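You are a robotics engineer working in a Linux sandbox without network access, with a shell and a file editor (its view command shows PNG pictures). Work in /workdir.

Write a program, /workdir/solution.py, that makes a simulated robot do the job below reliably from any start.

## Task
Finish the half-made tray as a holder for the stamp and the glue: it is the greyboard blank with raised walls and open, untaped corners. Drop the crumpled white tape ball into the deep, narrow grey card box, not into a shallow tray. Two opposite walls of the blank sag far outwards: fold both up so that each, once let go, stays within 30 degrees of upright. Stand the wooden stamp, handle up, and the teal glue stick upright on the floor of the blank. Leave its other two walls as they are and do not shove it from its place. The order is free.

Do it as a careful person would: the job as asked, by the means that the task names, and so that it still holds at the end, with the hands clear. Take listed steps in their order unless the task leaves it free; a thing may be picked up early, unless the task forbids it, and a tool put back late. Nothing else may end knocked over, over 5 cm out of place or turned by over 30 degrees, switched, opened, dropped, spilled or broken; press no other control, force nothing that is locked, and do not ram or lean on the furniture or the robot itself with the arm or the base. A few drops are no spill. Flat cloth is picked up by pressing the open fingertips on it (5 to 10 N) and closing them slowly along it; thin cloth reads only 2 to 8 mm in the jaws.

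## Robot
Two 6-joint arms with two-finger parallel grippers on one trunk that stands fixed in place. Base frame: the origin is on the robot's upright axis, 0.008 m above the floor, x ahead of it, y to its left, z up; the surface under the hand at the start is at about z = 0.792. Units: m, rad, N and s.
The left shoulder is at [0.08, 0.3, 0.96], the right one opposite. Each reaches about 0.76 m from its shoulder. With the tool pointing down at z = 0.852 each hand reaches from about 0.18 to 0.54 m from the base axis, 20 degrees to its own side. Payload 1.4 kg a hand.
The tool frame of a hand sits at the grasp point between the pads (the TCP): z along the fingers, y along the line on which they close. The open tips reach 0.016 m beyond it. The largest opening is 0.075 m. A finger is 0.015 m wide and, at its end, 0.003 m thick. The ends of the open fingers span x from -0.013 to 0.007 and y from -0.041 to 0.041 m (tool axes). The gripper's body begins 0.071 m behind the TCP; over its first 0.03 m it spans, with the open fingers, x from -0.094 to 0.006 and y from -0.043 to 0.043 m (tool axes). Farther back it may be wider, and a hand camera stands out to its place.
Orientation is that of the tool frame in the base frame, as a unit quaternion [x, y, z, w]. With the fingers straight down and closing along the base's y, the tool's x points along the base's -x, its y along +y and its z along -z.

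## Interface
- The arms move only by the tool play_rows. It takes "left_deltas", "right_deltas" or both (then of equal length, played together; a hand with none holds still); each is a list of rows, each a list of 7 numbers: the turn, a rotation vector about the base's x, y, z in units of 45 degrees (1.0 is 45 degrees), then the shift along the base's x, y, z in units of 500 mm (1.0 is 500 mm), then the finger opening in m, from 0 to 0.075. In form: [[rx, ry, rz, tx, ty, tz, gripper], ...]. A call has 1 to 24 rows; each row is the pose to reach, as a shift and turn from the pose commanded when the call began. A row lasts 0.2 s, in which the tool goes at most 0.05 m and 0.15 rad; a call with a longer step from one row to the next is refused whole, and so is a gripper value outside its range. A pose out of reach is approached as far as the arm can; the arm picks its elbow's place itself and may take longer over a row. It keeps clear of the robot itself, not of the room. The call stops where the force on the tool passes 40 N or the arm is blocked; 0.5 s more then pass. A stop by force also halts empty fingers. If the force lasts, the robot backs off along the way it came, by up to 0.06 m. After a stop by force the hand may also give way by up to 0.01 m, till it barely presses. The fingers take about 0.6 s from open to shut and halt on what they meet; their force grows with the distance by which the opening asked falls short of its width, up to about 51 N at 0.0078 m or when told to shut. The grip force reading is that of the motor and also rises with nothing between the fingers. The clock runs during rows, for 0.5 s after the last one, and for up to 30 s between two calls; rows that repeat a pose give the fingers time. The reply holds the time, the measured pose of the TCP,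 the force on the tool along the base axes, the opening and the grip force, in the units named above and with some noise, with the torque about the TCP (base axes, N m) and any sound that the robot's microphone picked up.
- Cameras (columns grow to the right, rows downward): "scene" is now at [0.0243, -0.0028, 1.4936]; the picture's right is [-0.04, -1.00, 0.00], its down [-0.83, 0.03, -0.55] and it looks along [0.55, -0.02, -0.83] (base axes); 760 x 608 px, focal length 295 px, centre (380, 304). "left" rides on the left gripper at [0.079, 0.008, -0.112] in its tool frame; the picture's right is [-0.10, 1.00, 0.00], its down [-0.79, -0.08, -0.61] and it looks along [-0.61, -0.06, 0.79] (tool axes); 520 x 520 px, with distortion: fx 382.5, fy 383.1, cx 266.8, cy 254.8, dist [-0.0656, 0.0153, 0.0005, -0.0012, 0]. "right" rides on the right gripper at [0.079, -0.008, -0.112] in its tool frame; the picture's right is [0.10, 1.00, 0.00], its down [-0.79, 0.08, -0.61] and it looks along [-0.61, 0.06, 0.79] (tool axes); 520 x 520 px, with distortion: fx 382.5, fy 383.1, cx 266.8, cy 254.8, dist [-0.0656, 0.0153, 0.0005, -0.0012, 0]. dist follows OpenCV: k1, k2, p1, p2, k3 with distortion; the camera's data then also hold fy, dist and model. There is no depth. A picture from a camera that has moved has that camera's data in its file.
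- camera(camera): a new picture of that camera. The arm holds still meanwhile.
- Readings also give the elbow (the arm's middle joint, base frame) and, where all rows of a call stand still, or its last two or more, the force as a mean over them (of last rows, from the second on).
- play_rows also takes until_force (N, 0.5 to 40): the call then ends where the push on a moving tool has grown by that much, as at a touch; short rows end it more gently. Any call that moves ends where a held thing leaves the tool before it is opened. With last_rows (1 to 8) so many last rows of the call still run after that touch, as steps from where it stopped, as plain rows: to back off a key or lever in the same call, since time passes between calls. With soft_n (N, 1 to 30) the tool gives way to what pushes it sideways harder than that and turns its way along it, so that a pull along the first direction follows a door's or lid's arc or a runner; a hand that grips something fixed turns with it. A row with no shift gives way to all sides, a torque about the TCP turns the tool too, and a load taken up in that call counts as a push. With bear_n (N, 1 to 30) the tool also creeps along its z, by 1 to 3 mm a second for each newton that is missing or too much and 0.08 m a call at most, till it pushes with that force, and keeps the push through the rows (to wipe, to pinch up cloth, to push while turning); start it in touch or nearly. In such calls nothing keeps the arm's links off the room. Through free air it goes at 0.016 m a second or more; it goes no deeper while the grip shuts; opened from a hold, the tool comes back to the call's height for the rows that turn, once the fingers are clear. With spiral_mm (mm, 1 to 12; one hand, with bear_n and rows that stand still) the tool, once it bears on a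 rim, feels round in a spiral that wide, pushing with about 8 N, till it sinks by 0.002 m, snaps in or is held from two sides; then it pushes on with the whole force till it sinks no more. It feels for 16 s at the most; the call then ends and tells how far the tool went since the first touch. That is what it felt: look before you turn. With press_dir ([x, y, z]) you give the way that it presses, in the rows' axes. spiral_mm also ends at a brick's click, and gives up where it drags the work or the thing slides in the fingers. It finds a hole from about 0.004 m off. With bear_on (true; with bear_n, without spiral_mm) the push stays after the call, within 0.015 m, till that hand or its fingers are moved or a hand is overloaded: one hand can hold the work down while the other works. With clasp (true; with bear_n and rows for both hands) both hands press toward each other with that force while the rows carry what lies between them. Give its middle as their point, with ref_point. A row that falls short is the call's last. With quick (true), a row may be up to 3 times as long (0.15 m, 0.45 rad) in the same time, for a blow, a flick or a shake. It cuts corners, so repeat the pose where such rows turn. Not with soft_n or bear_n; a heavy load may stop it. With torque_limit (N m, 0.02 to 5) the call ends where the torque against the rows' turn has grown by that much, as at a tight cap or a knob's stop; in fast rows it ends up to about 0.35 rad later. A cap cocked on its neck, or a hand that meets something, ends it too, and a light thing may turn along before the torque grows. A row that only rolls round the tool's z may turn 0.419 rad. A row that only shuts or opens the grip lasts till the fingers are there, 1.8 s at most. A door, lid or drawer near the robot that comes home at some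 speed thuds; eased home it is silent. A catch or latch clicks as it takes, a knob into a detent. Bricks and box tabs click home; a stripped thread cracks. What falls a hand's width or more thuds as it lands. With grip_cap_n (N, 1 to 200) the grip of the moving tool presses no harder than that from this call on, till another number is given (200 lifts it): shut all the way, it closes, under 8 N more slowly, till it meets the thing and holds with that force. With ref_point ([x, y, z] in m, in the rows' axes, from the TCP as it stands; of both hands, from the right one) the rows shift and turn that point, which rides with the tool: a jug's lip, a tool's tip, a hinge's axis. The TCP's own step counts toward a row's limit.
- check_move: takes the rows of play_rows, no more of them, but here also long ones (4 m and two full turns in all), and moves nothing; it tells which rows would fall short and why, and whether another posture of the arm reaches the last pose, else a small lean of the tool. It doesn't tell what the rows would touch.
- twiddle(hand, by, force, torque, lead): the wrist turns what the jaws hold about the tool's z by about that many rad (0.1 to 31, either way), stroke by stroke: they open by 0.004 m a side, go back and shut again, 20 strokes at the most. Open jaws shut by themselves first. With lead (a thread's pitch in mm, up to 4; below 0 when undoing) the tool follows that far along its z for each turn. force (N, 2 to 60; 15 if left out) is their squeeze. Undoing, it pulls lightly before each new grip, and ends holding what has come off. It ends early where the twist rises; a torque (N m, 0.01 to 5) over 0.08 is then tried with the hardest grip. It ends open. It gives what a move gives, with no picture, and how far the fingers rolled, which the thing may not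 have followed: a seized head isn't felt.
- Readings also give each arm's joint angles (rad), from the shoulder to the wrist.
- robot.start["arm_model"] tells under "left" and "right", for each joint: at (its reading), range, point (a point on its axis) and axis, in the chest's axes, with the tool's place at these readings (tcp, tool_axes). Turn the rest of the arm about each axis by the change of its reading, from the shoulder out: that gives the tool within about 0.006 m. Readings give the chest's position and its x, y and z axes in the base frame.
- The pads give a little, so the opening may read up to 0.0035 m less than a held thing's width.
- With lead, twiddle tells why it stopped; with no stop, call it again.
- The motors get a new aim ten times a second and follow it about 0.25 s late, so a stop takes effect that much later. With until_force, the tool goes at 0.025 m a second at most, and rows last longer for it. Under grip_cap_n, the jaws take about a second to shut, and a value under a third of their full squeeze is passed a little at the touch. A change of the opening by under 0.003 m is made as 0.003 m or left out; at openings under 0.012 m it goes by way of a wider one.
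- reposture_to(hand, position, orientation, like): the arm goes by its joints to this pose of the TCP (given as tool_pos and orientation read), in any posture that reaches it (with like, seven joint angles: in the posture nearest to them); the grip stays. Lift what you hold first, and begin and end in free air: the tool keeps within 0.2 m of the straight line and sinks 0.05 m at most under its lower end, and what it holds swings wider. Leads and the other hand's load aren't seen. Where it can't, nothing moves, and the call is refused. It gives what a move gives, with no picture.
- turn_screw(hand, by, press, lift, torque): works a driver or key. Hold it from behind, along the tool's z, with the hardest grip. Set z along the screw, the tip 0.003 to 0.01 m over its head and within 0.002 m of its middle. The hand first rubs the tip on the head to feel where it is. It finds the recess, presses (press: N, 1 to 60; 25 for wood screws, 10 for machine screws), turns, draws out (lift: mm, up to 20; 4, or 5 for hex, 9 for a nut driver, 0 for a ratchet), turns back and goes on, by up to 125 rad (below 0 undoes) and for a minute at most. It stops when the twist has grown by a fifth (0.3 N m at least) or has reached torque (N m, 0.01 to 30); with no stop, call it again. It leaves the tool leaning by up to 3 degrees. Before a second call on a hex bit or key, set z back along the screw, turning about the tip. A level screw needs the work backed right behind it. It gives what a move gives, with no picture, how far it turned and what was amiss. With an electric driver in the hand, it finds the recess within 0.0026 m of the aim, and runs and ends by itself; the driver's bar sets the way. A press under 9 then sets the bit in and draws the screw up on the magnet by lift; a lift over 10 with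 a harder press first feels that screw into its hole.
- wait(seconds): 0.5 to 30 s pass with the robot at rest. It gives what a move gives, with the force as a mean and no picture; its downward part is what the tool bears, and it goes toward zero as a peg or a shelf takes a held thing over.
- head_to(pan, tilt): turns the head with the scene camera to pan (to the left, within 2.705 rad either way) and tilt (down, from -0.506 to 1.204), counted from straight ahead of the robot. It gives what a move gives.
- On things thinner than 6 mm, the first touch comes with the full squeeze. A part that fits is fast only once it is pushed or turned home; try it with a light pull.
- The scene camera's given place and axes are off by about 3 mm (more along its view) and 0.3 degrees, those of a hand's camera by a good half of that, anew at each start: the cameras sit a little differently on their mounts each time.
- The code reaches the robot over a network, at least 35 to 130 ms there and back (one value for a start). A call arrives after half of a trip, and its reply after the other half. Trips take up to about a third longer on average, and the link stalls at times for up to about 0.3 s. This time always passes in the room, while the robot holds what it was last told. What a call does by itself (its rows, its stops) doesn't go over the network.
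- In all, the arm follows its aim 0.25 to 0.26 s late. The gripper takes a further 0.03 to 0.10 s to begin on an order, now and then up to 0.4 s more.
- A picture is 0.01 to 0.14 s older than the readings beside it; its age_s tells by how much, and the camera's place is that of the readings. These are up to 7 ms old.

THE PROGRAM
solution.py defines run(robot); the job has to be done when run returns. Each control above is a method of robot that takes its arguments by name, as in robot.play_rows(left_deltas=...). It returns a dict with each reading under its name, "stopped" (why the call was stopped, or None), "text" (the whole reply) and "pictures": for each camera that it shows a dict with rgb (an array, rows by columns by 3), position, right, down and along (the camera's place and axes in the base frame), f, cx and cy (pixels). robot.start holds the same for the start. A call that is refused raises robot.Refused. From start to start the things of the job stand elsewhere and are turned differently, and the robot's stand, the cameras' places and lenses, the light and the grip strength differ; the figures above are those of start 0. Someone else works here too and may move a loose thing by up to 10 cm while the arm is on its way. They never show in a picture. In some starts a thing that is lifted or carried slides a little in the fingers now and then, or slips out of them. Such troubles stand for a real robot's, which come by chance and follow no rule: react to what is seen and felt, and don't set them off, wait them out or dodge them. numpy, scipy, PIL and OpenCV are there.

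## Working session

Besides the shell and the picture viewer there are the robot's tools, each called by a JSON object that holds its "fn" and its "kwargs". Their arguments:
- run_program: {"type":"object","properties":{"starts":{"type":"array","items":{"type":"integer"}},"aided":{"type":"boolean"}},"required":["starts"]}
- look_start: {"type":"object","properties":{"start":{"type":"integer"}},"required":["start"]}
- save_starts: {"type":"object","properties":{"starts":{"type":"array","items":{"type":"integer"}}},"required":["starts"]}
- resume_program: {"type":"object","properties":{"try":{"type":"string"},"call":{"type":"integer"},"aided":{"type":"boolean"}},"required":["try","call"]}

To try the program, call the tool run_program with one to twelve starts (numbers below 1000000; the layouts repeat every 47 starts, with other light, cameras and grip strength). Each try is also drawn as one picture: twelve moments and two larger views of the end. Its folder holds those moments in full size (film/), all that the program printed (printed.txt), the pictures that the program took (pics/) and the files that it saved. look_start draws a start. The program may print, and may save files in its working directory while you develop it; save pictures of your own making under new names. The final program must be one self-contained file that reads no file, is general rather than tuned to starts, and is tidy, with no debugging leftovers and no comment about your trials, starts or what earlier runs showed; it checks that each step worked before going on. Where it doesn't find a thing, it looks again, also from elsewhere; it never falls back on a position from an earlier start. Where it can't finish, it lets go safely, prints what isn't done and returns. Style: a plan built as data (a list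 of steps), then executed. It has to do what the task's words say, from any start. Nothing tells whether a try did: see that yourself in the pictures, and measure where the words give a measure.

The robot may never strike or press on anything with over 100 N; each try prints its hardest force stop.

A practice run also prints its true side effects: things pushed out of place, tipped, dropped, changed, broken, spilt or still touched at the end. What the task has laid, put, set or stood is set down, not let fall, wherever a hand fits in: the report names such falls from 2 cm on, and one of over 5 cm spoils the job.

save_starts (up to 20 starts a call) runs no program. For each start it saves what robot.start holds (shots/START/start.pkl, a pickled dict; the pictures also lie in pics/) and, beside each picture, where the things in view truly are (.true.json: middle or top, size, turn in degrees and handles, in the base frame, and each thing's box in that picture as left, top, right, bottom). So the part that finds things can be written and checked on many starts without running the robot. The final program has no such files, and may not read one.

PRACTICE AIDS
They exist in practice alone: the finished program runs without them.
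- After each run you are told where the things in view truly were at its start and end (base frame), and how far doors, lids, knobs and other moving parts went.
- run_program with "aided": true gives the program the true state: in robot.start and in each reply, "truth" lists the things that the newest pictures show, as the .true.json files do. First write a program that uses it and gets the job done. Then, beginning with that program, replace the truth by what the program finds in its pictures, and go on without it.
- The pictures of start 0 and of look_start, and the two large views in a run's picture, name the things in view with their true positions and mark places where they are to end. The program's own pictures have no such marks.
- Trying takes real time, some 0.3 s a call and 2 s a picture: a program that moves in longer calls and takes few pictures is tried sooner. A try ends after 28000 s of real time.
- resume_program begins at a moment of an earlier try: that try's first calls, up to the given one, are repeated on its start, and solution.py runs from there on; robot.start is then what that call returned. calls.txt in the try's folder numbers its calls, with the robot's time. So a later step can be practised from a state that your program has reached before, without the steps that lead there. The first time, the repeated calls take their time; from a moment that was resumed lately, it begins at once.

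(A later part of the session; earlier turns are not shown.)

```bash
cd /workdir && ls && wc -l *.py && cat mk.sh && cat vision.py
```

```text
__pycache__
a.txt
an1.py
b.txt
base.py
col.py
dbg.py
ed.py
exp1.py
exp2.py
exp3.py
exp4.py
exp5.py
eyes.py
fl.sh
gm.py
kin.py
lg.sh
mk.sh
mock.py
mont.py
motion.py
ortho.py
ov.py
ov2.py
pics
plan.py
runs
sheet.py
shots
show.py
sm.sh
solution.py
start0
t_ball.py
t_col.py
t_dim.py
t_hand.py
t_kin.py
t_lay.py
t_meas.py
t_meas2.py
t_off.py
t_off2.py
t_off3.py
t_plan.py
t_scene.py
t_zoom.py
tab.py
task.py
vision.py
    11 an1.py
    52 base.py
    16 col.py
    66 dbg.py
     8 ed.py
    16 exp1.py
    29 exp2.py
    38 exp3.py
    52 exp4.py
    43 exp5.py
   108 eyes.py
    29 gm.py
    50 kin.py
    44 mock.py
     9 mont.py
   205 motion.py
    20 ortho.py
    35 ov.py
    16 ov2.py
   206 plan.py
    10 sheet.py
    20 show.py
  1347 solution.py
    13 t_ball.py
    28 t_col.py
    47 t_dim.py
    56 t_hand.py
    11 t_kin.py
    11 t_lay.py
    28 t_meas.py
    11 t_meas2.py
    28 t_off.py
    23 t_off2.py
    28 t_off3.py
    27 t_plan.py
    24 t_scene.py
    15 t_zoom.py
    11 tab.py
   222 task.py
   544 vision.py
  3557 total
#!/bin/bash
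# usage: mk.sh files...
cd /workdir
for f in "$@"; do sed '/^if __name__/,$d' $f | grep -v -E '^from (base|kin|vis|vision|motion|plan|eyes|task) import' ; done > solution.py
python3 -m py_compile solution.py && wc -l solution.py
"""Finish the half-made tray: bin the tape ball, fold up the sagging walls, stand stamp and glue in it.

The head camera finds the things by their shapes; a hand camera measures each one again from close
by, which also tells how far that hand truly is from its readings. Every reach is tried on a model
of the arm and the things before it is made, and every step is checked by looking.
"""
import contextlib
import copy
import itertools

import cv2
import numpy as np
from numpy.linalg import inv
from scipy.spatial.transform import Rotation

X, Y, Z = np.eye(3)
MM = 0.001
DEG = np.pi / 180


def turn(vector):
    return cv2.Rodrigues(np.asarray(vector, float))[0]


def turn_vector(matrix):
    return Rotation.from_matrix(matrix).as_rotvec()


def norm(a):
    return np.linalg.norm(a, axis=-1)


def unit(a):
    return a / np.maximum(norm(a), 1e-12)[..., None]


def bearing(a):
    return np.arctan2(a[1], a[0])


def wrap(angle):
    return (angle + np.pi) % (2 * np.pi) - np.pi


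def circle(angles):
    return np.stack([np.cos(angles), np.sin(angles), 0 * angles], -1)


def pose(p=np.zeros(3), R=np.eye(3)):
    """A 4 x 4 pose, or an array of them."""
    matrix = np.zeros(np.broadcast_shapes(np.shape(p)[:-1], np.shape(R)[:-2]) + (4, 4))
    matrix[..., :3, :3], matrix[..., :3, 3], matrix[..., 3, 3] = R, p, 1
    return matrix


def about(axis, angles):
    angles, cross = np.asarray(angles)[..., None, None], np.cross(np.eye(3), axis)
    return pose(R=np.eye(3) + np.sin(angles) * cross + (1 - np.cos(angles)) * (cross @ cross))


def place(poses):
    return poses[..., :3, 3]


def carried(poses, points):
    """The points as each of the poses places them, in one list."""
    poses = np.reshape(poses, (-1, 4, 4))
    return (points.reshape(-1, 3) @ poses[:, :3, :3].transpose(0, 2, 1) + place(poses)[:, None]).reshape(-1, 3)


def apart(a, b):
    """The distance and the angle between poses."""
    cosine = ((a[..., :3, :3] * b[..., :3, :3]).sum((-1, -2)) - 1) / 2
    return norm(place(a) - place(b)), np.arccos(np.clip(cosine, -1, 1))


def line(start, goal, step=0.02):
    shift, angle = apart(start, goal)
    shares = np.linspace(0, 1, int(max(shift, angle / 5) / step) + 2)[:, None]
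    turns = Rotation.from_rotvec(shares * turn_vector((goal @ inv(start))[:3, :3])).as_matrix()
    return pose(place(start) + shares * (place(goal) - place(start)), turns @ start[:3, :3])


# ------------------------------------------------------------------ the things

class Placed:
    """Something at p with the axes R (columns)."""

    @property
    def pose(self):
        return pose(self.p, self.R)

    @pose.setter
    def pose(self, matrix):
        self.p, self.R = place(matrix), matrix[:3, :3]


class Block:
    """A cuboid: its middle, its half sizes and its axes (columns)."""

    def __init__(self, middle, half, axes=np.eye(3)):
        self.middle, self.half, self.axes = np.asarray(middle, float), np.asarray(half, float), axes

    @classmethod
    def mm(cls, middle, size):
        return cls(np.array(middle) * MM, np.array(size) * MM / 2)

    def distance(self, points):
        outside = np.abs((points - self.middle) @ self.axes) - self.half
        return norm(np.maximum(outside, 0)) + np.minimum(outside.max(-1), 0)

    def hides(self, points, eye):
        start = (points - self.middle) @ self.axes
        ray = (eye - points) @ self.axes + 1e-12
        half = self.half - 0.1 * MM
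        a, b = (-half - start) / ray, (half - start) / ray
        return np.maximum(np.minimum(a, b).max(1), 0) < np.minimum(np.maximum(a, b).min(1), 1)

    def edges(self, spacing):
        for k in np.flatnonzero(self.half > 3 * MM):
            count = max(2, round(2 * self.half[k] / spacing))
            spots = itertools.product((np.arange(count) * 2 + 1) / count - 1, (-1, 1), (-1, 1))
            points = self.middle + (np.roll(list(spots), k, 1) * self.half) @ self.axes.T
            yield points, np.tile(self.axes[:, k], (len(points), 1))


class Thing(Placed):
    """A shape made of blocks and a turned part, with the middle of its foot at p and its axes R."""
    blocks = ()         # flat-sided parts
    profile = ()        # the turned part: (radius, height) in mm, from the bottom up
    rings = ()          # circles that show on it
    cores = ()          # blocks that stand for the turned part when it is an obstacle
    radius = 50 * MM    # of a sphere that holds it
    colour = "grey"
    coloured = ()       # points, in mm, at which that colour shows
    symmetry = np.pi    # the least turn that leaves it looking the same; 0 if round
    falls = ()          # how it lies when tipped over: its turn in degrees, its middle's height in mm
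    spacing = 7 * MM    # between the points of its outline
    roughness = 0.3 * MM
    rolls = (0,)        # of the hand, in degrees from level jaws, at which it can be gripped
    sure = 0.4          # the least likeness that counts as having seen it

    def __init__(self):
        self.p, self.R, self.walls, self.seen = None, np.eye(3), np.zeros(0), False

    def at(self, p, R=None):
        twin = copy.copy(self)
        twin.p, twin.R = p, self.R if R is None else R
        return twin

    def adopt(self, twin):
        self.p, self.R, self.walls, self.seen = twin.p, twin.R, twin.walls, True

    def resting(self, spot):
        """It in all the ways in which it can stand or lie at that spot."""
        step = 0.014 / self.radius
        yaws = bearing(spot) + np.arange(0, self.symmetry + 1e-6, step) - self.symmetry / 2
        ways = [self.at(spot, turn(Z * yaw)) for yaw in yaws]
        for (tip, height), yaw in itertools.product(self.falls, np.arange(0, 2 * np.pi, step)):
            axes = turn(Z * yaw) @ turn(tip * DEG)
            ways.append(self.at(spot + Z * height * MM - axes[:, 2] * self.height / 2, axes))
        return ways

    def variants(self):
        """How it may look where it was last seen."""
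        return [self]

    @property
    def middle(self):
        return self.p + self.R[:, 2] * self.height / 2

    @property
    def crisp(self):
        """Whether its outline is true enough to measure a camera by."""
        return self.roughness < MM

    @property
    def lean(self):
        return np.arccos(np.clip(self.R[2, 2], -1, 1))

    def own(self, points):
        return (points - self.p) @ self.R

    def base(self, points):
        return points @ self.R.T + self.p

    def gaps(self, points):
        """Each point's distance from it, up to 0.04 m."""
        gaps, near = np.full(len(points), 0.04), norm(points - self.middle) < self.radius + 0.04
        if near.any():
            points = self.own(points[near])
            gaps[near] = np.min([block.distance(points) for block in (*self.blocks, *self.cores)], 0)
        return gaps

    def gap(self, points):
        return self.gaps(points).min()

    @property
    def gape(self):
        """The opening with which the fingers come to it."""
        return min(self.width + 40 * MM, 75 * MM)

    @property
    def release(self):
        """The opening with which they leave it."""
        return self.width + 18 * MM

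    def hulls(self):
        corners = np.array(list(itertools.product((-1, 1), repeat=3)))
        return [self.base(block.middle + corners * block.half @ block.axes.T)
                for block in (*self.blocks, *self.cores)]

    def skin(self):
        """Points on its edges, in its own axes."""
        return np.vstack([edge[0] for block in (*self.blocks, *self.cores) for edge in block.edges(12 * MM)])

    def hides(self, points, eye):
        points, eye = self.own(points), self.own(eye)
        return np.any([block.hides(points, eye) for block in (*self.blocks, *self.cores)], 0)

    def round_edges(self, eye):
        """The limbs and rings of the turned part as seen from eye, in the thing's own axes."""
        profile = np.array(self.profile) * MM
        along = np.r_[0, np.cumsum(norm(np.diff(profile, axis=0)))]
        steps = np.arange(0, along[-1], 0.1 * MM)
        smooth = np.ones(9) / 9
        r, z = (np.convolve(np.interp(steps, along, column), smooth, "valid") for column in profile.T)
        out, up = unit(np.c_[np.gradient(z), -np.gradient(r)]).T
        cosine = (r * out + up * (z - eye[2])) / (np.maximum(out, 1e-6) * norm(eye[:2]))
        r, z, out, up, cosine = (a[np.abs(cosine) < 1] for a in (r, z, out, up, cosine))
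        for side in (-1, 1) if len(r) else ():
            radial = circle(bearing(eye) + side * np.arccos(cosine))
            points = radial * r[:, None] + np.outer(z, Z)
            rays = unit(points - eye)
            seen_length = np.r_[0, np.cumsum(norm(np.diff(rays, axis=0)))] * norm(eye)
            keep = np.unique(seen_length // self.spacing, return_index=True)[1]
            yield points[keep], unit(np.cross(radial * out[:, None] + np.outer(up, Z), rays))[keep]
        for radius, height in np.reshape(self.rings, (-1, 2)) * MM:
            radial = circle(bearing(eye) + np.linspace(-1.1, 1.1, round(2.2 * radius / self.spacing) + 1))
            yield radial * radius + height * Z, np.cross(Z, radial)

    def outline(self, eye):
        """Points on the edges that show from eye, their directions, and the block that each is on."""
        eye, blocks = self.own(eye), self.blocks
        pieces = [(*edge, k) for k, block in enumerate(blocks) for edge in block.edges(self.spacing)]
        if self.profile:
            pieces += [(*edge, -1) for edge in self.round_edges(eye)]
        points, tangents = (np.vstack([piece[i] for piece in pieces]) for i in (0, 1))
        part = np.concatenate([np.full(len(piece[0]), piece[2]) for piece in pieces])
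        shows = np.ones(len(points), bool)
        for block in blocks:
            shows &= ~block.hides(points, eye)
        if self.profile:
            radius, height = np.array(self.profile).T * MM
            sight = points[:, None] + unit(eye - points)[:, None] * np.arange(3, 70, 4)[:, None] * MM
            solid = np.interp(sight[..., 2], height, radius, left=0, right=0) - 0.4 * MM
            shows &= (norm(sight[..., :2]) > solid).all(1)
        return self.base(points[shows]), tangents[shows] @ self.R.T, part[shows]


class Blank(Thing):
    """Wall k is hinged on the floor's edge at k quarter turns from x; its angle is 0 when flat."""
    name, height, radius, half, card = "blank", 33.5 * MM, 95 * MM, 49.4 * MM, 1.3 * MM
    sagging = (1, 3)
    coloured = [(0, 62, 12), (0, -62, 12), (54, 0, 18), (-54, 0, 18), (30, 36, 2), (30, -36, 2)]

    def __init__(self):
        super().__init__()
        self.walls = np.array([73, 39, 73, 39]) * DEG

    @property
    def blocks(self):
        blocks = []
        for k, angle in enumerate(self.walls):
            out = circle(k * np.pi / 2)
            axes = turn(Z * k * np.pi / 2) @ turn(-Y * angle)
            middle = out * self.half + (Z * self.card + axes[:, 0] * self.height) / 2
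            blocks.append(Block(middle, [self.height / 2, self.half - self.card / 2, self.card / 2], axes))
        return blocks + [Block(Z * self.card / 2, [self.half, self.half, self.card / 2])]

    def variants(self):
        variants = [self]
        for k, angle in itertools.product(self.sagging, np.array([40, 52, 64, 76]) * DEG):
            variants.append(self.at(self.p))
            variants[-1].walls = np.where(np.arange(4) == k, angle, self.walls)
        return variants

    def crease(self, k):
        """The middle of wall k's crease and the level direction outwards from it."""
        out = circle(k * np.pi / 2)
        return self.base(out * self.half + Z * self.card / 2), self.R @ out


def open_box(length, width, height, card=1.6):
    return ([Block.mm((s * (length - card) / 2, 0, height / 2), (card, width, height)) for s in (-1, 1)]
            + [Block.mm((0, s * (width - card) / 2, height / 2), (length, card, height)) for s in (-1, 1)]
            + [Block.mm((0, 0, card / 2), (length - 2 * card, width - 2 * card, card))])


class Box(Thing):
    name, height, radius = "box", 60 * MM, 68 * MM
    blocks = open_box(94.7, 74.7, 60)
    coloured = [(x, y, 55) for x in (-30, 30) for y in (-22, 22)]


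class Stamp(Thing):
    name, height, spacing, colour = "stamp", 75 * MM, 3.5 * MM, "wood"
    blocks = [Block.mm((0, 0, 10), (56, 28, 14)), Block.mm((0, 0, 1.5), (52, 24, 3))]
    profile = [(8.3, 17), (6, 26), (6, 42), (12.3, 54), (14, 63), (9.5, 72), (0, 75)]
    cores = [Block.mm((0, 0, 33), (12, 12, 32)), Block.mm((0, 0, 61), (25, 25, 26))]
    coloured = [(0, 0, 66), (0, 0, 56), (0, 0, 38), (0, 0, 20), (19, 0, 16), (-19, 0, 16)]
    falls = [(X * 90, 14), (Y * 107, 20.5)]
    hold, width, squeeze = 61 * MM, 28 * MM, 25
    rolls = (0, -28, 28)


class Glue(Thing):
    name, height, spacing, colour, symmetry = "glue", 97 * MM, 3.5 * MM, "teal", 0
    profile = [(0, -0.1), (12, 0), (12, 94), (9, 96.2), (0, 97)]
    rings = [(12, 18.5), (12, 22), (12, 60)]
    cores = [Block.mm((0, 0, 48.5), (22, 22, 97))]
    coloured = [(0, 0, 68), (0, 0, 78), (0, 0, 88)]
    falls = [(X * 90, 12)]
    hold, width, squeeze = 70 * MM, 24 * MM, 18


class Ball(Thing):
    name, height, spacing, colour, symmetry = "ball", 44 * MM, 4 * MM, "white", 0
    profile = [(25.5 * np.sin(a), 18.5 - 25.5 * np.cos(a)) for a in np.linspace(0.75, np.pi, 48)]
    cores = [Block.mm((0, 0, 22), (42, 42, 42))]
    coloured = [(0, 0, 38), (10, 0, 30), (-10, 0, 30), (0, 10, 30), (0, -10, 30)]
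    roughness, sure = 1.6 * MM, 0.2
    hold, width, squeeze = 23 * MM, 46 * MM, 14
    rolls = (0, -20, 20)

    def outline(self, eye):
        """Only the upper arc: the underside is lost in its own shadow."""
        points, tangents, part = super().outline(eye)
        upper = points[:, 2] >= np.percentile(points[:, 2], 42)
        return points[upper], tangents[upper], part[upper]


# ------------------------------------------------------------------ seeing

def ramp(values, low, high):
    return np.clip((values - low) / (high - low), 0, 1)


def colour_cast(tones):
    """The commonest nearly neutral tint in the brighter half of a picture."""
    pixels = cv2.GaussianBlur(tones, (0, 0), 1.5)[::3, ::3].reshape(-1, 3)
    pixels = pixels[pixels[:, 0] < np.log(245)]
    tints, cast = pixels[pixels[:, 0] >= np.median(pixels[:, 0]), 1:], np.zeros(2)
    for _ in range(6):
        cast = np.average(tints, 0, np.exp(-(norm(tints - cast) / 0.09) ** 2) + 1e-12)
    return cast


class View(Placed):
    """A picture without its distortion, and its camera at p with the axes R (right, down, along)."""

    def __init__(self, picture, others=()):
        self.f = np.array([picture["f"], picture.get("fy", picture["f"])])
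        self.centre = np.array([picture["cx"], picture["cy"]]) - 0.5
        self.p = np.array(picture["position"], float)
        self.R = turn(turn_vector(np.array([picture[k] for k in ("right", "down", "along")]).T))
        self.others = others
        rgb = np.ascontiguousarray(picture["rgb"])
        if picture.get("dist") is not None:
            lens = np.array([[self.f[0], 0, self.centre[0]], [0, self.f[1], self.centre[1]], [0, 0, 1]])
            rgb = cv2.undistort(rgb, lens, np.array(picture["dist"], float))
        red, green, blue = np.log(rgb.astype(np.float32) + 8).transpose(2, 0, 1)
        self.tones = np.dstack([(red + 2 * green + blue) / 4, red - green, blue - green])
        self.tones[..., 1:] -= colour_cast(self.tones)
        self.free = np.zeros(rgb.shape[:2], np.float32)
        self.free[3:-3, 3:-3] = 1
        self.cache = {}

    def project(self, points):
        seen = (points - self.p) @ self.R
        return seen[..., :2] / np.maximum(seen[..., 2:], 0.01) * self.f + self.centre

    def ray(self, pixel):
        return unit(self.R @ np.r_[(pixel - self.centre) / self.f, 1])

    def scale(self, point):
        """Pixels to the metre at that point."""
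        return self.f[0] / max((point - self.p) @ self.R[:, 2], 0.03)

    def mask(self, hulls, margin):
        for hull in hulls:
            corners = cv2.convexHull(self.project(hull).astype(np.int32))
            cv2.fillConvexPoly(self.free, corners, 0)
            cv2.polylines(self.free, [corners], True, 0, 2 * margin)

    def changes(self, earlier):
        """This view with all masked that is as it was in an earlier one."""
        changed = norm(cv2.blur(self.tones - earlier.tones, (4, 4))) > 0.12
        view = copy.copy(self)
        view.free, view.cache = self.free * cv2.dilate(changed.astype(np.uint8), np.ones((23, 23))), {}
        return view

    def bare(self, spot):
        """Whether the table is light and plain around that spot; its edge and clutter are dark or gaudy."""
        disc = spot + circle(np.arange(60) * 2.4) * 0.04 * np.sqrt(np.linspace(0, 1, 60))[:, None]
        tones = self.pick(self.tones, self.project(disc))
        return tones[:, 0].min() > np.percentile(self.tones[::4, ::4, 0], 98) - 0.75 and norm(tones[:, 1:]).max() < 0.4

    def pick(self, image, pixels):
        """The image's values at the nearest whole pixels."""
        rows, columns = image.shape[:2]
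        u, v = (np.clip(pixels[..., i] + 0.5, 0, n - 1).astype(int) for i, n in enumerate((columns, rows)))
        return image[v, u]

    def slopes(self, blur):
        """The tones' slopes, and each pixel's edge as a complex number of twice its direction."""
        blur = 0.7 * 1.25 ** max(0, round(np.log(blur / 0.7) / np.log(1.25)))
        if blur not in self.cache:
            soft = cv2.GaussianBlur(self.tones, (0, 0), blur) * np.float32(2.5 * np.hypot(blur, 0.9) / 8)
            du, dv = cv2.Sobel(soft, -1, 1, 0), cv2.Sobel(soft, -1, 0, 1)
            power = (du * du + dv * dv).sum(2)
            nearby = cv2.dilate(power, np.ones((2 * round(1.3 * blur) + 1,) * 2))
            edge = ((du + 1j * dv) ** 2).sum(2) / np.sqrt((power + 1e-9) * (nearby + 0.1 ** 2))
            self.cache[blur] = du, dv, edge * self.free
        return self.cache[blur]

    def paint(self, colour):
        """How much each pixel is of that colour, from 0 to 1."""
        if colour not in self.cache:
            light, red, blue = cv2.GaussianBlur(self.tones, (0, 0), 0.8).transpose(2, 0, 1)
            if colour == "teal":
                share = ramp(-red, 0.1, 0.3) * ramp(-np.abs(blue - 0.06), -0.35, -0.2)
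            elif colour == "wood":
                share = ramp(red, 0.11, 0.22) * ramp(-blue, 0.07, 0.21) * ramp(blue, -0.95, -0.7)
            else:
                share = ramp(-np.hypot(red - 0.02, blue - 0.03), -0.17, -0.08)
            if colour == "white":
                share = share * ramp(light - np.percentile(light[self.free > 0], 90), -0.7, 0)
            self.cache[colour] = share * self.free
        return self.cache[colour]

    def trace(self, thing):
        """The thing's outline: points, pixels, the directions across it in the picture, and parts."""
        points, tangents, part = thing.outline(self.p)
        shows = np.ones(len(points), bool)
        for other in self.others:
            if other.name != thing.name and norm(other.p - thing.p) < 0.25:
                shows &= ~other.hides(points, self.p)
        if shows.sum() > 8:
            points, tangents, part = points[shows], tangents[shows], part[shows]
        pixels = self.project(points)
        across = unit(self.project(points + tangents * MM) - pixels)[:, ::-1] * [1, -1]
        return points, pixels, across, part

    def likeness(self, thing, slack=0.0, shifts=np.zeros((1, 2))):
        """How well the picture shows the thing's edges and colour, for each shift in pixels."""
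        _, pixels, across, _ = self.trace(thing)
        edge = self.slopes(max(slack, thing.roughness, 0.5 * MM) * self.scale(thing.middle))[2]
        pixels = pixels + shifts[:, None]
        agreement = (self.pick(edge, pixels) @ (across[:, 0] - 1j * across[:, 1]) ** 2).real
        agreement /= np.maximum(self.pick(self.free, pixels).sum(1), 0.7 * len(across))
        spots = self.project(thing.base(np.array(thing.coloured) * MM)) + shifts[:, None]
        colour = self.pick(self.paint(thing.colour), spots).sum(1)
        colour /= np.maximum(self.pick(self.free, spots).sum(1), 1)
        return agreement * (0.3 + 0.7 * colour)

    def search(self, guesses, reach, slack):
        """For each guess the shift, up to reach metres, at which it fits best; the best come first."""
        found = []
        for guess in guesses:
            scale = self.scale(guess.middle)
            steps = np.arange(-reach * scale, reach * scale, max(1.0, 0.8 * slack * scale))
            shifts = np.stack(np.meshgrid(steps, steps), -1).reshape(-1, 2)
            spots = self.project(guess.base(np.array(guess.coloured) * MM)) + shifts[:, None]
            shifts = shifts[self.pick(self.paint(guess.colour), spots).mean(1) > 0.2]
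            if len(shifts):
                likeness = self.likeness(guess, slack, shifts)
                found.append((likeness.max(), guess, shifts[likeness.argmax()]))
        return [entry[1:] for entry in sorted(found, key=lambda entry: -entry[0])]

    def snap(self, pixels, across, reach, blur):
        """How far across the outline the nearest good edge lies, and how far to trust that."""
        steps = np.arange(-np.ceil(2 * reach) - 1, np.ceil(2 * reach) + 2) / 2
        line = (pixels[:, None] + across[:, None] * steps[:, None]).astype(np.float32)
        du, dv = (cv2.remap(slope, line, None, cv2.INTER_CUBIC) for slope in self.slopes(blur)[:2])
        u, v = across.T[:, :, None, None]
        strength = np.maximum(norm(du * u + dv * v) - norm(du * v - dv * u), 0)
        before, here, after = strength[:, :-2], strength[:, 1:-1], strength[:, 2:]
        merit = here / (here + 0.08) * ((here > before) & (here >= after))
        merit *= self.pick(self.free, line[:, 1:-1])
        best = np.arange(len(pixels)), (merit * np.exp(-(steps[1:-1] / reach) ** 2)).argmax(1)
        bend = np.maximum(2 * here[best] - before[best] - after[best], 1e-6)
        return steps[1:-1][best[1]] + np.clip((after[best] - before[best]) / bend, -1, 1) / 4, merit[best]

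    def fit(self, thing, shift, doubt, pivot=np.zeros(3)):
        """Move the thing and the camera until the outline lies on the picture's edges.

        doubt holds how far each may be off: the camera's turn about pivot and its shift, the thing's
        turn and shift, then its walls' angles. Gives the likeness, the thing and the corrected view.
        """
        view, start, state = copy.copy(self), thing, np.zeros(len(doubt))
        scale = self.scale(thing.middle)
        for reach in np.array([0, 0, 6, 5, 4, 3, 3, 2, 2, 1.5, 1, 1]) * MM:
            points, pixels, across, part = view.trace(thing)
            if reach:
                reach = max(reach * scale, 2.5 * thing.roughness * scale, 1 + reach / (4 * MM))
                gap, trust = view.snap(pixels, across, reach, max(reach / 6, thing.roughness * scale))
            else:
                points, across = np.repeat(points, 2, 0), np.tile(np.eye(2), (len(points), 1))
                gap = across @ (self.project(start.middle) + shift - view.project(thing.middle))
                trust, part, reach = np.full(len(gap), 0.3), np.full(len(gap), -1), 10
            seen = (points - view.p) @ view.R
            pull = across * view.f / seen[:, 2:]
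            pull = np.c_[pull, -(pull * seen[:, :2]).sum(1) / seen[:, 2]] @ view.R.T
            columns = [-np.cross(points - pivot, pull), -pull, np.cross(points - thing.p, pull), pull]
            for k in range(len(thing.walls)):
                hinge, out = thing.crease(k)
                columns.append(np.cross(points - hinge, pull) @ np.cross(out, Z) * (part == k))
            slope, step = np.column_stack(columns) * doubt, np.zeros(len(doubt))
            for _ in range(4):
                weight = trust / (1 + (3 * (gap - slope @ step) / reach) ** 2) / (1 + reach)
                step = np.linalg.solve(slope.T * weight @ slope + np.eye(len(doubt)),
                                       slope.T @ (weight * gap) - state)
            state += step
            change = state * doubt
            view.R = turn(change[:3]) @ self.R
            view.p = pivot + turn(change[:3]) @ (self.p - pivot) + change[3:6]
            thing = start.at(start.p + change[9:12], turn(change[6:9]) @ start.R)
            thing.walls = start.walls + change[12:]
        return view.likeness(thing)[0], thing, view

    def find(self, guesses, reach, doubt, tries=1, pivot=np.zeros(3)):
        """The best fit of the first guess and of the most promising ones, shifted by up to reach metres."""
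        starts = [(guesses[0], 0)] + self.search(guesses, reach, 3.3 * MM)[:tries]
        return max((self.fit(*start, doubt, pivot) for start in starts), key=lambda fit: fit[0])

    def shows(self, thing):
        return norm(thing.p - self.p) < 0.42 and self.pick(self.free, self.trace(thing)[1]).mean() > 0.7


def doubts(thing, camera_turn=0.0, camera_shift=0.0, spin=0.3, slide=0.02, lean=0.0, rise=0.0, walls=0.0):
    spin = spin if thing.symmetry or thing.lean > 0.5 else lean
    return np.r_[np.ones(3) * camera_turn, np.ones(3) * camera_shift, lean, lean, spin, slide, slide, rise,
                 [walls if k in thing.sagging else walls / 8 for k in range(len(thing.walls))]]
```

```bash
cd /workdir && cat motion.py plan.py
```

```text
from vision import *


# ------------------------------------------------------------------ the arms

FAST, STEADY, SLOW = 0.04, 0.02, 0.008                  # metres a row
LAG = np.array([4, 12, 10, 7, 6, 6]) * 0.001            # by which friction holds each joint back, in rad
WIDE = 0.075
FULL_GRIP = 200

# Cross-sections of the hand in mm, in the tool's axes: x from and to, y from and to, z.
FINGER = [(-6, 2, 0, 3, 16), (-17, 6, 0, 6, -6), (-76, 6, 0, 28, -62)]
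PLATE = [(-94, 7, -45, 45, -62), (-94, 7, -45, 45, -101)]
MOTOR = [(-74, -14, -30, 30, -101), (-74, -14, -30, 30, -200)]
STALK = [(-14, 76, -10, 10, -112), (-14, 76, -10, 10, -128)]
CAMERA = [(76, 96, -18, 18, -110), (76, 96, -18, 18, -132)]


class Trouble(Exception):
    """Something is not as it should be, so the step is begun anew."""


def skin(sections):
    """Points all over each of the solids between these cross-sections."""
    grid = np.array(list(itertools.product(np.linspace(0, 1, 5), repeat=3)))
    u, v, w = grid[(grid % 1 == 0).any(1)].T
    solids = []
    for first, second in zip(sections, sections[1:]):
        x0, x1, y0, y1, z = np.outer(first, 1 - w) + np.outer(second, w)
        solids.append(np.c_[x0 + u * (x1 - x0), y0 + v * (y1 - y0), z] * MM)
    return np.array(solids)


FINGER_SKIN = skin(FINGER)
BODY_SKIN = np.hstack([skin(PLATE), skin(MOTOR), skin(STALK), skin(CAMERA)])[0]


def fingers(opening):
    finger = FINGER_SKIN + Y * opening / 2
    return np.vstack([finger, finger * [1, -1, 1]])


def between(rows, at):
    """The rows interpolated at fractional row numbers."""
    return np.column_stack([np.interp(at, np.arange(len(rows)), column) for column in np.transpose(rows)])


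class Linkage:
    """One arm's joints: yaw, shoulder, elbow (0 when straight), wrist pitch, wrist yaw and roll."""

    def __init__(self, model, chest):
        foot, shoulder, _, elbow, wrist, knuckle, flange = np.array(model["point"]) + chest
        tool = np.array(model["tool_axes"])
        knuckle = flange + tool[2] * ((knuckle - flange) @ tool[2])
        self.origin = np.r_[foot[:2], shoulder[2]]
        links = np.diff([self.origin, shoulder, elbow, wrist, knuckle], axis=0)
        self.lengths = norm(links)
        self.tcp = tool @ (model["tcp"] + chest - knuckle)
        straight = model["at"][3] - np.arccos(unit(links[1]) @ unit(links[2]))
        limits = np.delete(model["range"], 2, 0)
        self.low, self.high = limits.T - [0, 0, straight, -straight, limits[4].mean(), 0]
        self.low[2] = 0.22

    def forward(self, joints):
        links = [X * self.lengths[0], *np.outer(self.lengths[1:], Z), np.zeros(3), self.tcp]
        tool = pose(self.origin)
        for axis, angle, link in zip((Z, Y, Y, Y, X, Z), np.moveaxis(joints, -1, 0), links):
            tool = tool @ about(axis, angle) @ pose(link)
        return tool

    def inverse(self, tool):
        out, upper, fore, last = self.lengths
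        x, y, z = np.moveaxis(place(tool) - tool[..., :3, :3] @ self.tcp - self.origin, -1, 0)
        yaw = np.arctan2(y, x)
        axes = about(Z, -yaw) @ tool
        pitch = np.arctan2(axes[..., 0, 2], axes[..., 2, 2]) % (2 * np.pi)
        ahead, up = np.hypot(x, y) - out - last * np.sin(pitch), z - last * np.cos(pitch)
        elbow = np.arccos(np.clip((ahead ** 2 + up ** 2 - upper ** 2 - fore ** 2) / (2 * upper * fore), -1, 1))
        shoulder = np.arctan2(ahead, up) - np.arctan2(fore * np.sin(elbow), upper + fore * np.cos(elbow))
        return np.stack([yaw, shoulder, elbow, pitch - shoulder - elbow,
                         -np.arcsin(np.clip(axes[..., 1, 2], -1, 1)),
                         np.arctan2(axes[..., 1, 0], axes[..., 1, 1])], -1)

    def within(self, joints, margin=0.015):
        return ((joints > self.low + margin) & (joints < self.high - margin)).all(-1)


class Arm:
    """Moves one hand. Poses are true ones: the readings, corrected by what its camera has shown."""

    def __init__(self, robot, side):
        self.robot, self.side = robot, side
        self.linkage = Linkage(robot.start["arm_model"][side], np.array(robot.start["chest position"]))
        self.offset, self.twist, self.measured = np.zeros(3), np.eye(4), False
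        self.held = self.grasp = None                   # grasp: the hand's pose in the held thing's axes
        self.read(robot.start)
        self.aim, self.jaws = self.joints, WIDE         # as last commanded

    def read(self, reply):
        axes = Rotation.from_quat(reply[self.side + "_orientation"]).as_matrix()
        self.reading = pose(reply[self.side + "_tool_pos"], axes)
        self.joints = self.linkage.inverse(self.reading)
        self.opening = reply[self.side + "_opening"]
        self.carry_along()

    def carry_along(self):
        if self.held:
            self.held.pose = self.pose @ inv(self.grasp)

    @property
    def pose(self):
        return pose(self.offset) @ self.reading @ self.twist

    def correct(self, true_pose):
        self.offset = place(true_pose) - place(self.reading)
        self.twist = pose(R=(inv(self.reading) @ true_pose)[:3, :3])
        self.carry_along()

    def skin(self, opening=None):
        """Points all over the hand and what it holds, in the tool's axes."""
        held = [carried(inv(self.grasp), self.held.skin())] if self.held else []
        return np.vstack([*fingers(opening or self.opening), BODY_SKIN, *held])

    def pose_at(self, joints):
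        return pose(self.offset) @ self.linkage.forward(joints) @ self.twist

    def joints_for(self, poses):
        return self.linkage.inverse(pose(-self.offset) @ poses @ self.twist.T)

    def strain(self, poses):
        """How awkward each pose is for the arm; infinite if it is out of easy reach."""
        joints = self.joints_for(poses)
        cost = (4 * np.maximum(0.9 - joints[..., 2], 0) ** 2 + 4 * np.maximum(joints[..., 3] - 1.5, 0) ** 2
                + 0.6 * joints[..., 4] ** 2 + 0.3 * joints[..., 5] ** 2 + 2 * (1 + poses[..., 2, 2]))
        return np.where(self.linkage.within(joints, [0.1, 0.1, 0.22, 0.08, 0.3, 0.1]), cost, np.inf)

    def play(self, aims, **options):
        """Play rows of joint angles and an opening; gives why the arm stopped short, if it did."""
        for first in range(0, len(aims), 24):
            part = aims[first:first + 24]
            start, poses = self.linkage.forward(self.aim), self.linkage.forward(part[:, :6])
            rows = np.c_[turn_vector((poses @ inv(start))[:, :3, :3]) / (45 * DEG),
                         (place(poses) - place(start)) / 0.5, np.clip(part[:, 6], 0, WIDE)]
            try:
                reply = self.robot.play_rows(**{self.side + "_deltas": rows.tolist()}, **options)
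            except self.robot.Refused as refusal:
                return str(refusal)
            self.read(reply)
            self.aim, self.jaws = part[-1, :6], part[-1, 6]
            if reply["stopped"] or "out of reach" in reply["text"]:
                self.aim = self.joints
                return reply["stopped"] or "out of reach"
        return None

    def follow(self, postures, pace, openings=None):
        """Go through these postures, each joint's aim leading it by as much as it lags."""
        keys = np.vstack([np.r_[self.joints, self.jaws],
                          np.c_[postures, np.broadcast_to(self.jaws if openings is None else openings,
                                                          len(postures))]])
        lead = np.r_[LAG, 0] * np.clip(np.diff(keys, axis=0) / 0.002, -1, 1)
        keys = np.vstack([np.r_[self.aim, self.jaws], *np.stack([keys[:-1] + lead, keys[1:] + lead], 1)])
        fine = np.linspace(0, len(keys) - 1, 16 * len(keys) - 15)
        poses = self.linkage.forward(between(keys, fine)[:, :6])
        shift, angle = apart(poses[1:], poses[:-1])
        time = np.r_[0, np.cumsum(np.maximum(shift, angle / 3.2) / pace + 1e-6)]
        rows = np.linspace(0, time[-1], int(time[-1]) + 2)[1:]
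        stopped = self.play(between(keys, np.interp(rows, time, fine)))
        if stopped and self.held:
            self.grip(0)
        self.check_hold()
        if stopped:
            raise Trouble(f"the {self.side} arm stopped: {stopped}")

    def reach(self, poses):
        joints = self.joints_for(poses)
        if not self.linkage.within(joints).all():
            raise Trouble(f"a pose is out of the {self.side} arm's reach")
        return joints

    def move(self, goal, pace=STEADY, exact=False):
        """Go there in a straight line; if exact, make up for what the readings show to be missing."""
        self.follow(self.reach(line(self.pose, goal)[1:]), pace)
        for _ in range(2 if exact else 0):
            if apart(self.pose, goal)[0] > 1.6 * MM:
                self.follow([self.reach(goal)], STEADY)

    def grip(self, opening, force=None):
        options = {"grip_cap_n": force} if force else {}
        self.play(np.array([np.r_[self.aim, opening]] * 2), **options)

    def check_hold(self):
        if self.held and self.opening < 7 * MM:
            thing, self.held = self.held, None
            thing.pose, thing.seen = pose(np.r_[thing.middle[:2], place(thing.came_from)[2]]), False
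            raise Trouble(f"the {thing.name} is not in the fingers")

    def take(self, thing):
        self.grip(0, thing.squeeze)
        thing.came_from, grasp = thing.pose, inv(thing.pose) @ self.pose
        self.held, self.grasp = thing, grasp @ pose(Y * carried(inv(grasp), Z * thing.hold)[0])
        self.check_hold()

    def let_go(self):
        thing, self.held = self.held, None
        self.grip(thing.release)
from motion import *


# ------------------------------------------------------------------ finding ways

TABLE = 0.80            # the table's rough height, until a hand's camera has measured it
BLOCKED = 100           # the cost of a way on which the hand would touch something
LIFT = 48 * MM          # takes a thing over the blank's walls or the box's rim
FOLD_GAPE = 36 * MM     # takes in a sagging wall from its crease to its edge
BACK = pose(-Z * 60 * MM)
DOWN = about(Y, np.pi)


def slants(headings, tilts):
    """Orientations of the hand with its jaws level, its fingers tilted from straight down towards a heading."""
    return (about(Z, headings)[:, None] @ about(Y, -np.asarray(tilts)) @ DOWN).reshape(-1, 4, 4)


SLANTS = slants(np.arange(0, 360, 10) * DEG, np.arange(0, 91, 5) * DEG)


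def choices(*factors):
    """All products of one pose from each factor, and their costs. A factor is (poses, costs)."""
    poses, costs = np.eye(4)[None], np.zeros(1)
    for options, prices in factors:
        options = np.reshape(options, (-1, 4, 4))
        poses = (poses[:, None] @ options).reshape(-1, 4, 4)
        costs = np.add.outer(costs, np.broadcast_to(prices, len(options))).ravel()
    return poses, costs


def tightness(gaps, ample=0.03):
    gaps = np.array(gaps)
    lack = np.maximum(1 - gaps / ample, 0)
    return (3 * lack ** 2 + 14 * lack ** 10 + BLOCKED * (gaps < 2 * MM)).sum()


def cheapest(costs, extra):
    """The least of cost plus extra(*index), and its index. extra is asked only where it can matter."""
    best, choice = BLOCKED, None
    for index in zip(*np.unravel_index(np.argsort(costs, axis=None), costs.shape)):
        if costs[index] >= best:
            break
        total = costs[index] + extra(*index)
        if total < best:
            best, choice = total, index
    return best, choice


class Bench:
    """What is known of the table and the things on it, and how a hand can move among them."""

    def __init__(self):
        self.table = TABLE
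        self.things = self.blank, self.box, self.stamp, self.glue, self.ball = (
            Blank(), Box(), Stamp(), Glue(), Ball())

    def known(self, *but):
        return [thing for thing in self.things if thing.p is not None and thing not in but]

    def crowding(self, poses, opening, *but):
        """The cost of how near the hand comes to the table and the things at these poses."""
        tips, body = carried(poses, fingers(opening)), carried(poses, BODY_SKIN)
        gaps = [min(thing.gap(tips), thing.gap(body) - 6 * MM) for thing in self.known(*but)]
        return (tightness(gaps + [body[:, 2].min() - self.table - 6 * MM])
                + tightness([tips[:, 2].min() - self.table], 5 * MM))

    def route(self, arm, goal):
        """Postures from where the arm is to the goal, raised as far as the things between ask for."""
        ends, things = np.array([arm.joints, goal]), self.known(arm.held)
        routes, rises = [], np.array([0, 0.04, 0.08, 0.13, 0.2, 0.3])
        for rise in rises:
            raised = np.minimum(ends + [0, -rise, 0, rise, 0, 0], arm.linkage.high - 0.05)
            routes.append(np.array([ends[0], *between(raised, [0.02, 0.98]), ends[1]]))

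        def cost(index):
            poses = arm.pose_at(between(routes[index], np.r_[0.3, 0.6, np.linspace(1, 2, 20), 2.4, 2.7]))
            points = carried(poses, arm.skin())
            afar = np.min([norm((points - thing.p)[:, :2]) for thing in things] or [1], 0)
            clutter = self.table + np.interp(afar, [0.2, 0.3], [0.02, 0.11])
            gaps = np.min([points[:, 2] - clutter] + [thing.gaps(points) for thing in things], 0)
            gaps = gaps.reshape(len(poses), -1).min(1)
            return sum(np.maximum(1 - gaps / 0.035, 0) ** 2 + 10 * np.maximum(1 - gaps / 0.012, 0))

        choice = cheapest(2 * rises, cost)[1]
        return routes[choice[0] if choice else -1][1:]

    def viewpoint(self, arm, thing, like=None):
        """A pose for a good look at the thing, on the way to the pose like, if that is given."""
        aside = [0, -0.06, 0.06] if arm.held else [0]
        poses, costs = choices((pose(thing.middle) @ SLANTS, 0),
                               (pose(np.outer([-0.14, -0.17, -0.21], Z) - X * 0.005), [0, 0.15, 0.35]),
                               (pose(np.outer(aside, Y)), 0))
        costs += arm.strain(poses) + 60 * np.maximum(self.table + 0.135 - place(poses)[:, 2], 0)
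        if like is not None:
            costs += 3 * apart(poses, like)[1] ** 2
        points, others = thing.base(thing.skin()), self.known(arm.held)

        def cost(index):
            eye = skin(CAMERA)[0].mean(0)
            hidden = sum(other.hides(points, carried(poses[index], eye)[0]).mean()
                         for other in others if other is not thing)
            if arm.held:
                hidden += arm.held.hides(carried(arm.pose @ inv(poses[index]), points),
                                         carried(arm.pose, eye)[0]).mean()
            hand = carried(poses[index], arm.skin(None if arm.held else WIDE))
            return 4 * hidden + tightness([other.gap(hand) for other in others], 0.04)

        choice = cheapest(costs, cost)[1]
        if not choice:
            raise Trouble(f"the {arm.side} hand cannot get a view of the {thing.name}")
        return poses[choice]

    def way_to_put(self, arm, thing, grasps, pick_costs, targets, target_costs):
        """The best pair of a grasp and a target: its cost, the grasp, and the thing's pose when put."""
        poses = targets @ (np.eye(4) if thing is self.ball else grasps[:, None])
        costs = np.maximum(arm.strain(poses), arm.strain(pose(Z * LIFT) @ poses))
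        costs = costs + pick_costs[:, None] + target_costs
        poses, seen = np.broadcast_to(poses, costs.shape + (4, 4)), {}

        def cost(*index):
            hand, key = poses[index], (poses[index].round(3) + 0.0).tobytes()
            if key not in seen:
                seen[key] = self.crowding([pose(Z * LIFT) @ hand, hand, hand @ BACK], thing.release, thing)
            return seen[key]

        best, choice = cheapest(costs, cost)
        return (best, grasps[choice[0]], poses[choice] @ inv(grasps[choice[0]])) if choice else (best, None, None)

    def way_to_move(self, arm, thing, targets):
        grasps, costs = choices((pose(Z * thing.hold) @ SLANTS, 0),
                                (about(Z, np.array(thing.rolls) * DEG), np.abs(thing.rolls) / 8),
                                (pose(np.outer([0, -7 * MM], Z)), [0, 2]))
        poses = thing.pose @ grasps
        keys = np.stack([poses @ BACK, poses, pose(Z * LIFT) @ poses], 1)
        costs += arm.strain(keys).max(1)
        for index in np.flatnonzero(costs < BLOCKED):
            costs[index] += self.crowding(keys[index], thing.gape, thing)
        free = costs <= min(BLOCKED, costs.min() + (0 if thing is self.ball else 10))
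        return self.way_to_put(arm, thing, grasps[free], costs[free], *targets)

    def targets_in_box(self, ball):
        """Poses of the hand at which the ball hangs in or over the box's mouth, and their costs."""
        heights = np.array([8, 18, 30, 45, 55])
        return choices((self.box.pose @ pose(np.outer([0, -10 * MM, 10 * MM], X)), [0, 1, 1]),
                       (pose(np.outer(self.box.height + heights * MM, Z)), heights / 6),
                       (SLANTS, 0), (about(Z, [0, -0.7, 0.7]), [0, 1, 1]))

    def targets_in_blank(self, thing):
        """Poses at which the thing stands on the blank's floor, best in its own half, and their costs."""
        blank, points = self.blank, thing.skin()
        half = np.sign(sum((thing.p - other.p) @ blank.R[:, 1] for other in self.known(blank, self.box, self.ball)))
        poses, costs = choices((blank.pose @ pose(np.outer([-22 * MM, 0, 22 * MM], X) + Z * blank.card), 0),
                               (pose(np.outer([24, 18, 12, -24], Y) * MM * half), [0, 0.7, 1.5, 8]),
                               (about(Z, np.arange(0, 360, 10) * DEG), 0))
        for index, target in enumerate(poses):
            stood = carried(target, points)
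            inside = blank.half - np.abs(blank.own(stood)[:, :2]).max()
            costs[index] += 2 * tightness([inside] + [other.gap(stood) for other in self.known(thing, blank)],
                                          16 * MM)
        return poses[costs < BLOCKED], costs[costs < BLOCKED]

    def awkwardness(self, thing, poses):
        """How badly the thing is placed for the work: far away, in the way of a fold, or lying head away."""
        spots = place(poses)
        cost = 40 * norm(spots[..., :2]) + 25 * (1 - poses[..., 2, 2])
        cost += 18 * (poses[..., :2, 2] * unit(spots[..., :2])).sum(-1)
        return cost + 15 * (thing is not self.ball) * (np.abs(self.blank.own(spots)[..., 1]) < 0.16)

    def targets_aside(self, thing, bare):
        """Poses on the bare table at which the thing is better placed than it is now, and their costs."""
        steps = np.arange(-6, 7) * 0.04
        spots = [spot for spot in self.blank.base(np.array([(x, y, 0) for x in steps[2:8] for y in steps]))
                 if bare(spot) and all(norm(other.p - spot) > other.radius + 0.035 for other in self.known(thing))]
        spots = sorted(spots, key=lambda spot: self.awkwardness(thing, pose(spot)))[:14]
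        rests = [np.eye(4), pose(-np.r_[thing.middle[:2], self.table]) @ thing.pose][:1 + int(thing.lean > 1)]
        poses, _ = choices((pose(np.reshape(spots, (-1, 3))), 0), (about(Z, np.arange(0, 360, 15) * DEG), 0),
                           (rests, 0))
        costs = self.awkwardness(thing, poses)
        better = costs < self.awkwardness(thing, thing.pose) - 2
        return poses[better], costs[better] - costs.min(initial=BLOCKED)

    def way_to_fold(self, arm, k):
        """The cost, the hand's pose in the blank's axes with its fingertips over wall k's crease, and
        the same pose leaning inwards as far as it must while it comes down beside a neighbouring thing."""
        blank, out = self.blank, circle(k * np.pi / 2)
        spots, banks = np.array([-36, -20, -5, 10, 24, 36]), np.array([0, 8, 16])
        (pinches, _), (banked, costs) = (
            choices((pose(out * blank.half + np.outer(spots * MM, X)), np.abs(spots - 5) / 40),
                    (about(np.cross(out, Z), angles), banks / 5),
                    (pose(Z * 8 * MM) @ slants([0], np.arange(15, 61, 5) * DEG), 0),
                    (pose([-2 * MM, 0, -16 * MM]), 0)) for angles in (0 * banks, banks * DEG))
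        coming = blank.pose @ pose([out * 8 * MM + Z * LIFT, out * 8 * MM, out * 16 * MM]) @ banked[:, None]
        folding = blank.pose @ pose([out * 4 * MM, Z * 12 * MM, Z * LIFT]) @ pinches[:, None]
        costs += arm.strain(np.hstack([coming, folding])).max(1)
        neighbours = [blank.blocks[(k + side) % 4] for side in (-1, 1)]

        def cost(index):
            tips = carried([pinches[index], banked[index]], fingers(10 * MM))
            return (tightness([wall.distance(tips).min() for wall in neighbours], 15 * MM)
                    + min(self.crowding(coming[index, 2], FOLD_GAPE, blank), 20)
                    + max(self.crowding(coming[index, :2], FOLD_GAPE, blank),
                          self.crowding(folding[index], 22 * MM, blank)))

        best, choice = cheapest(costs, cost)
        return best, choice and pinches[choice], choice and banked[choice]
```

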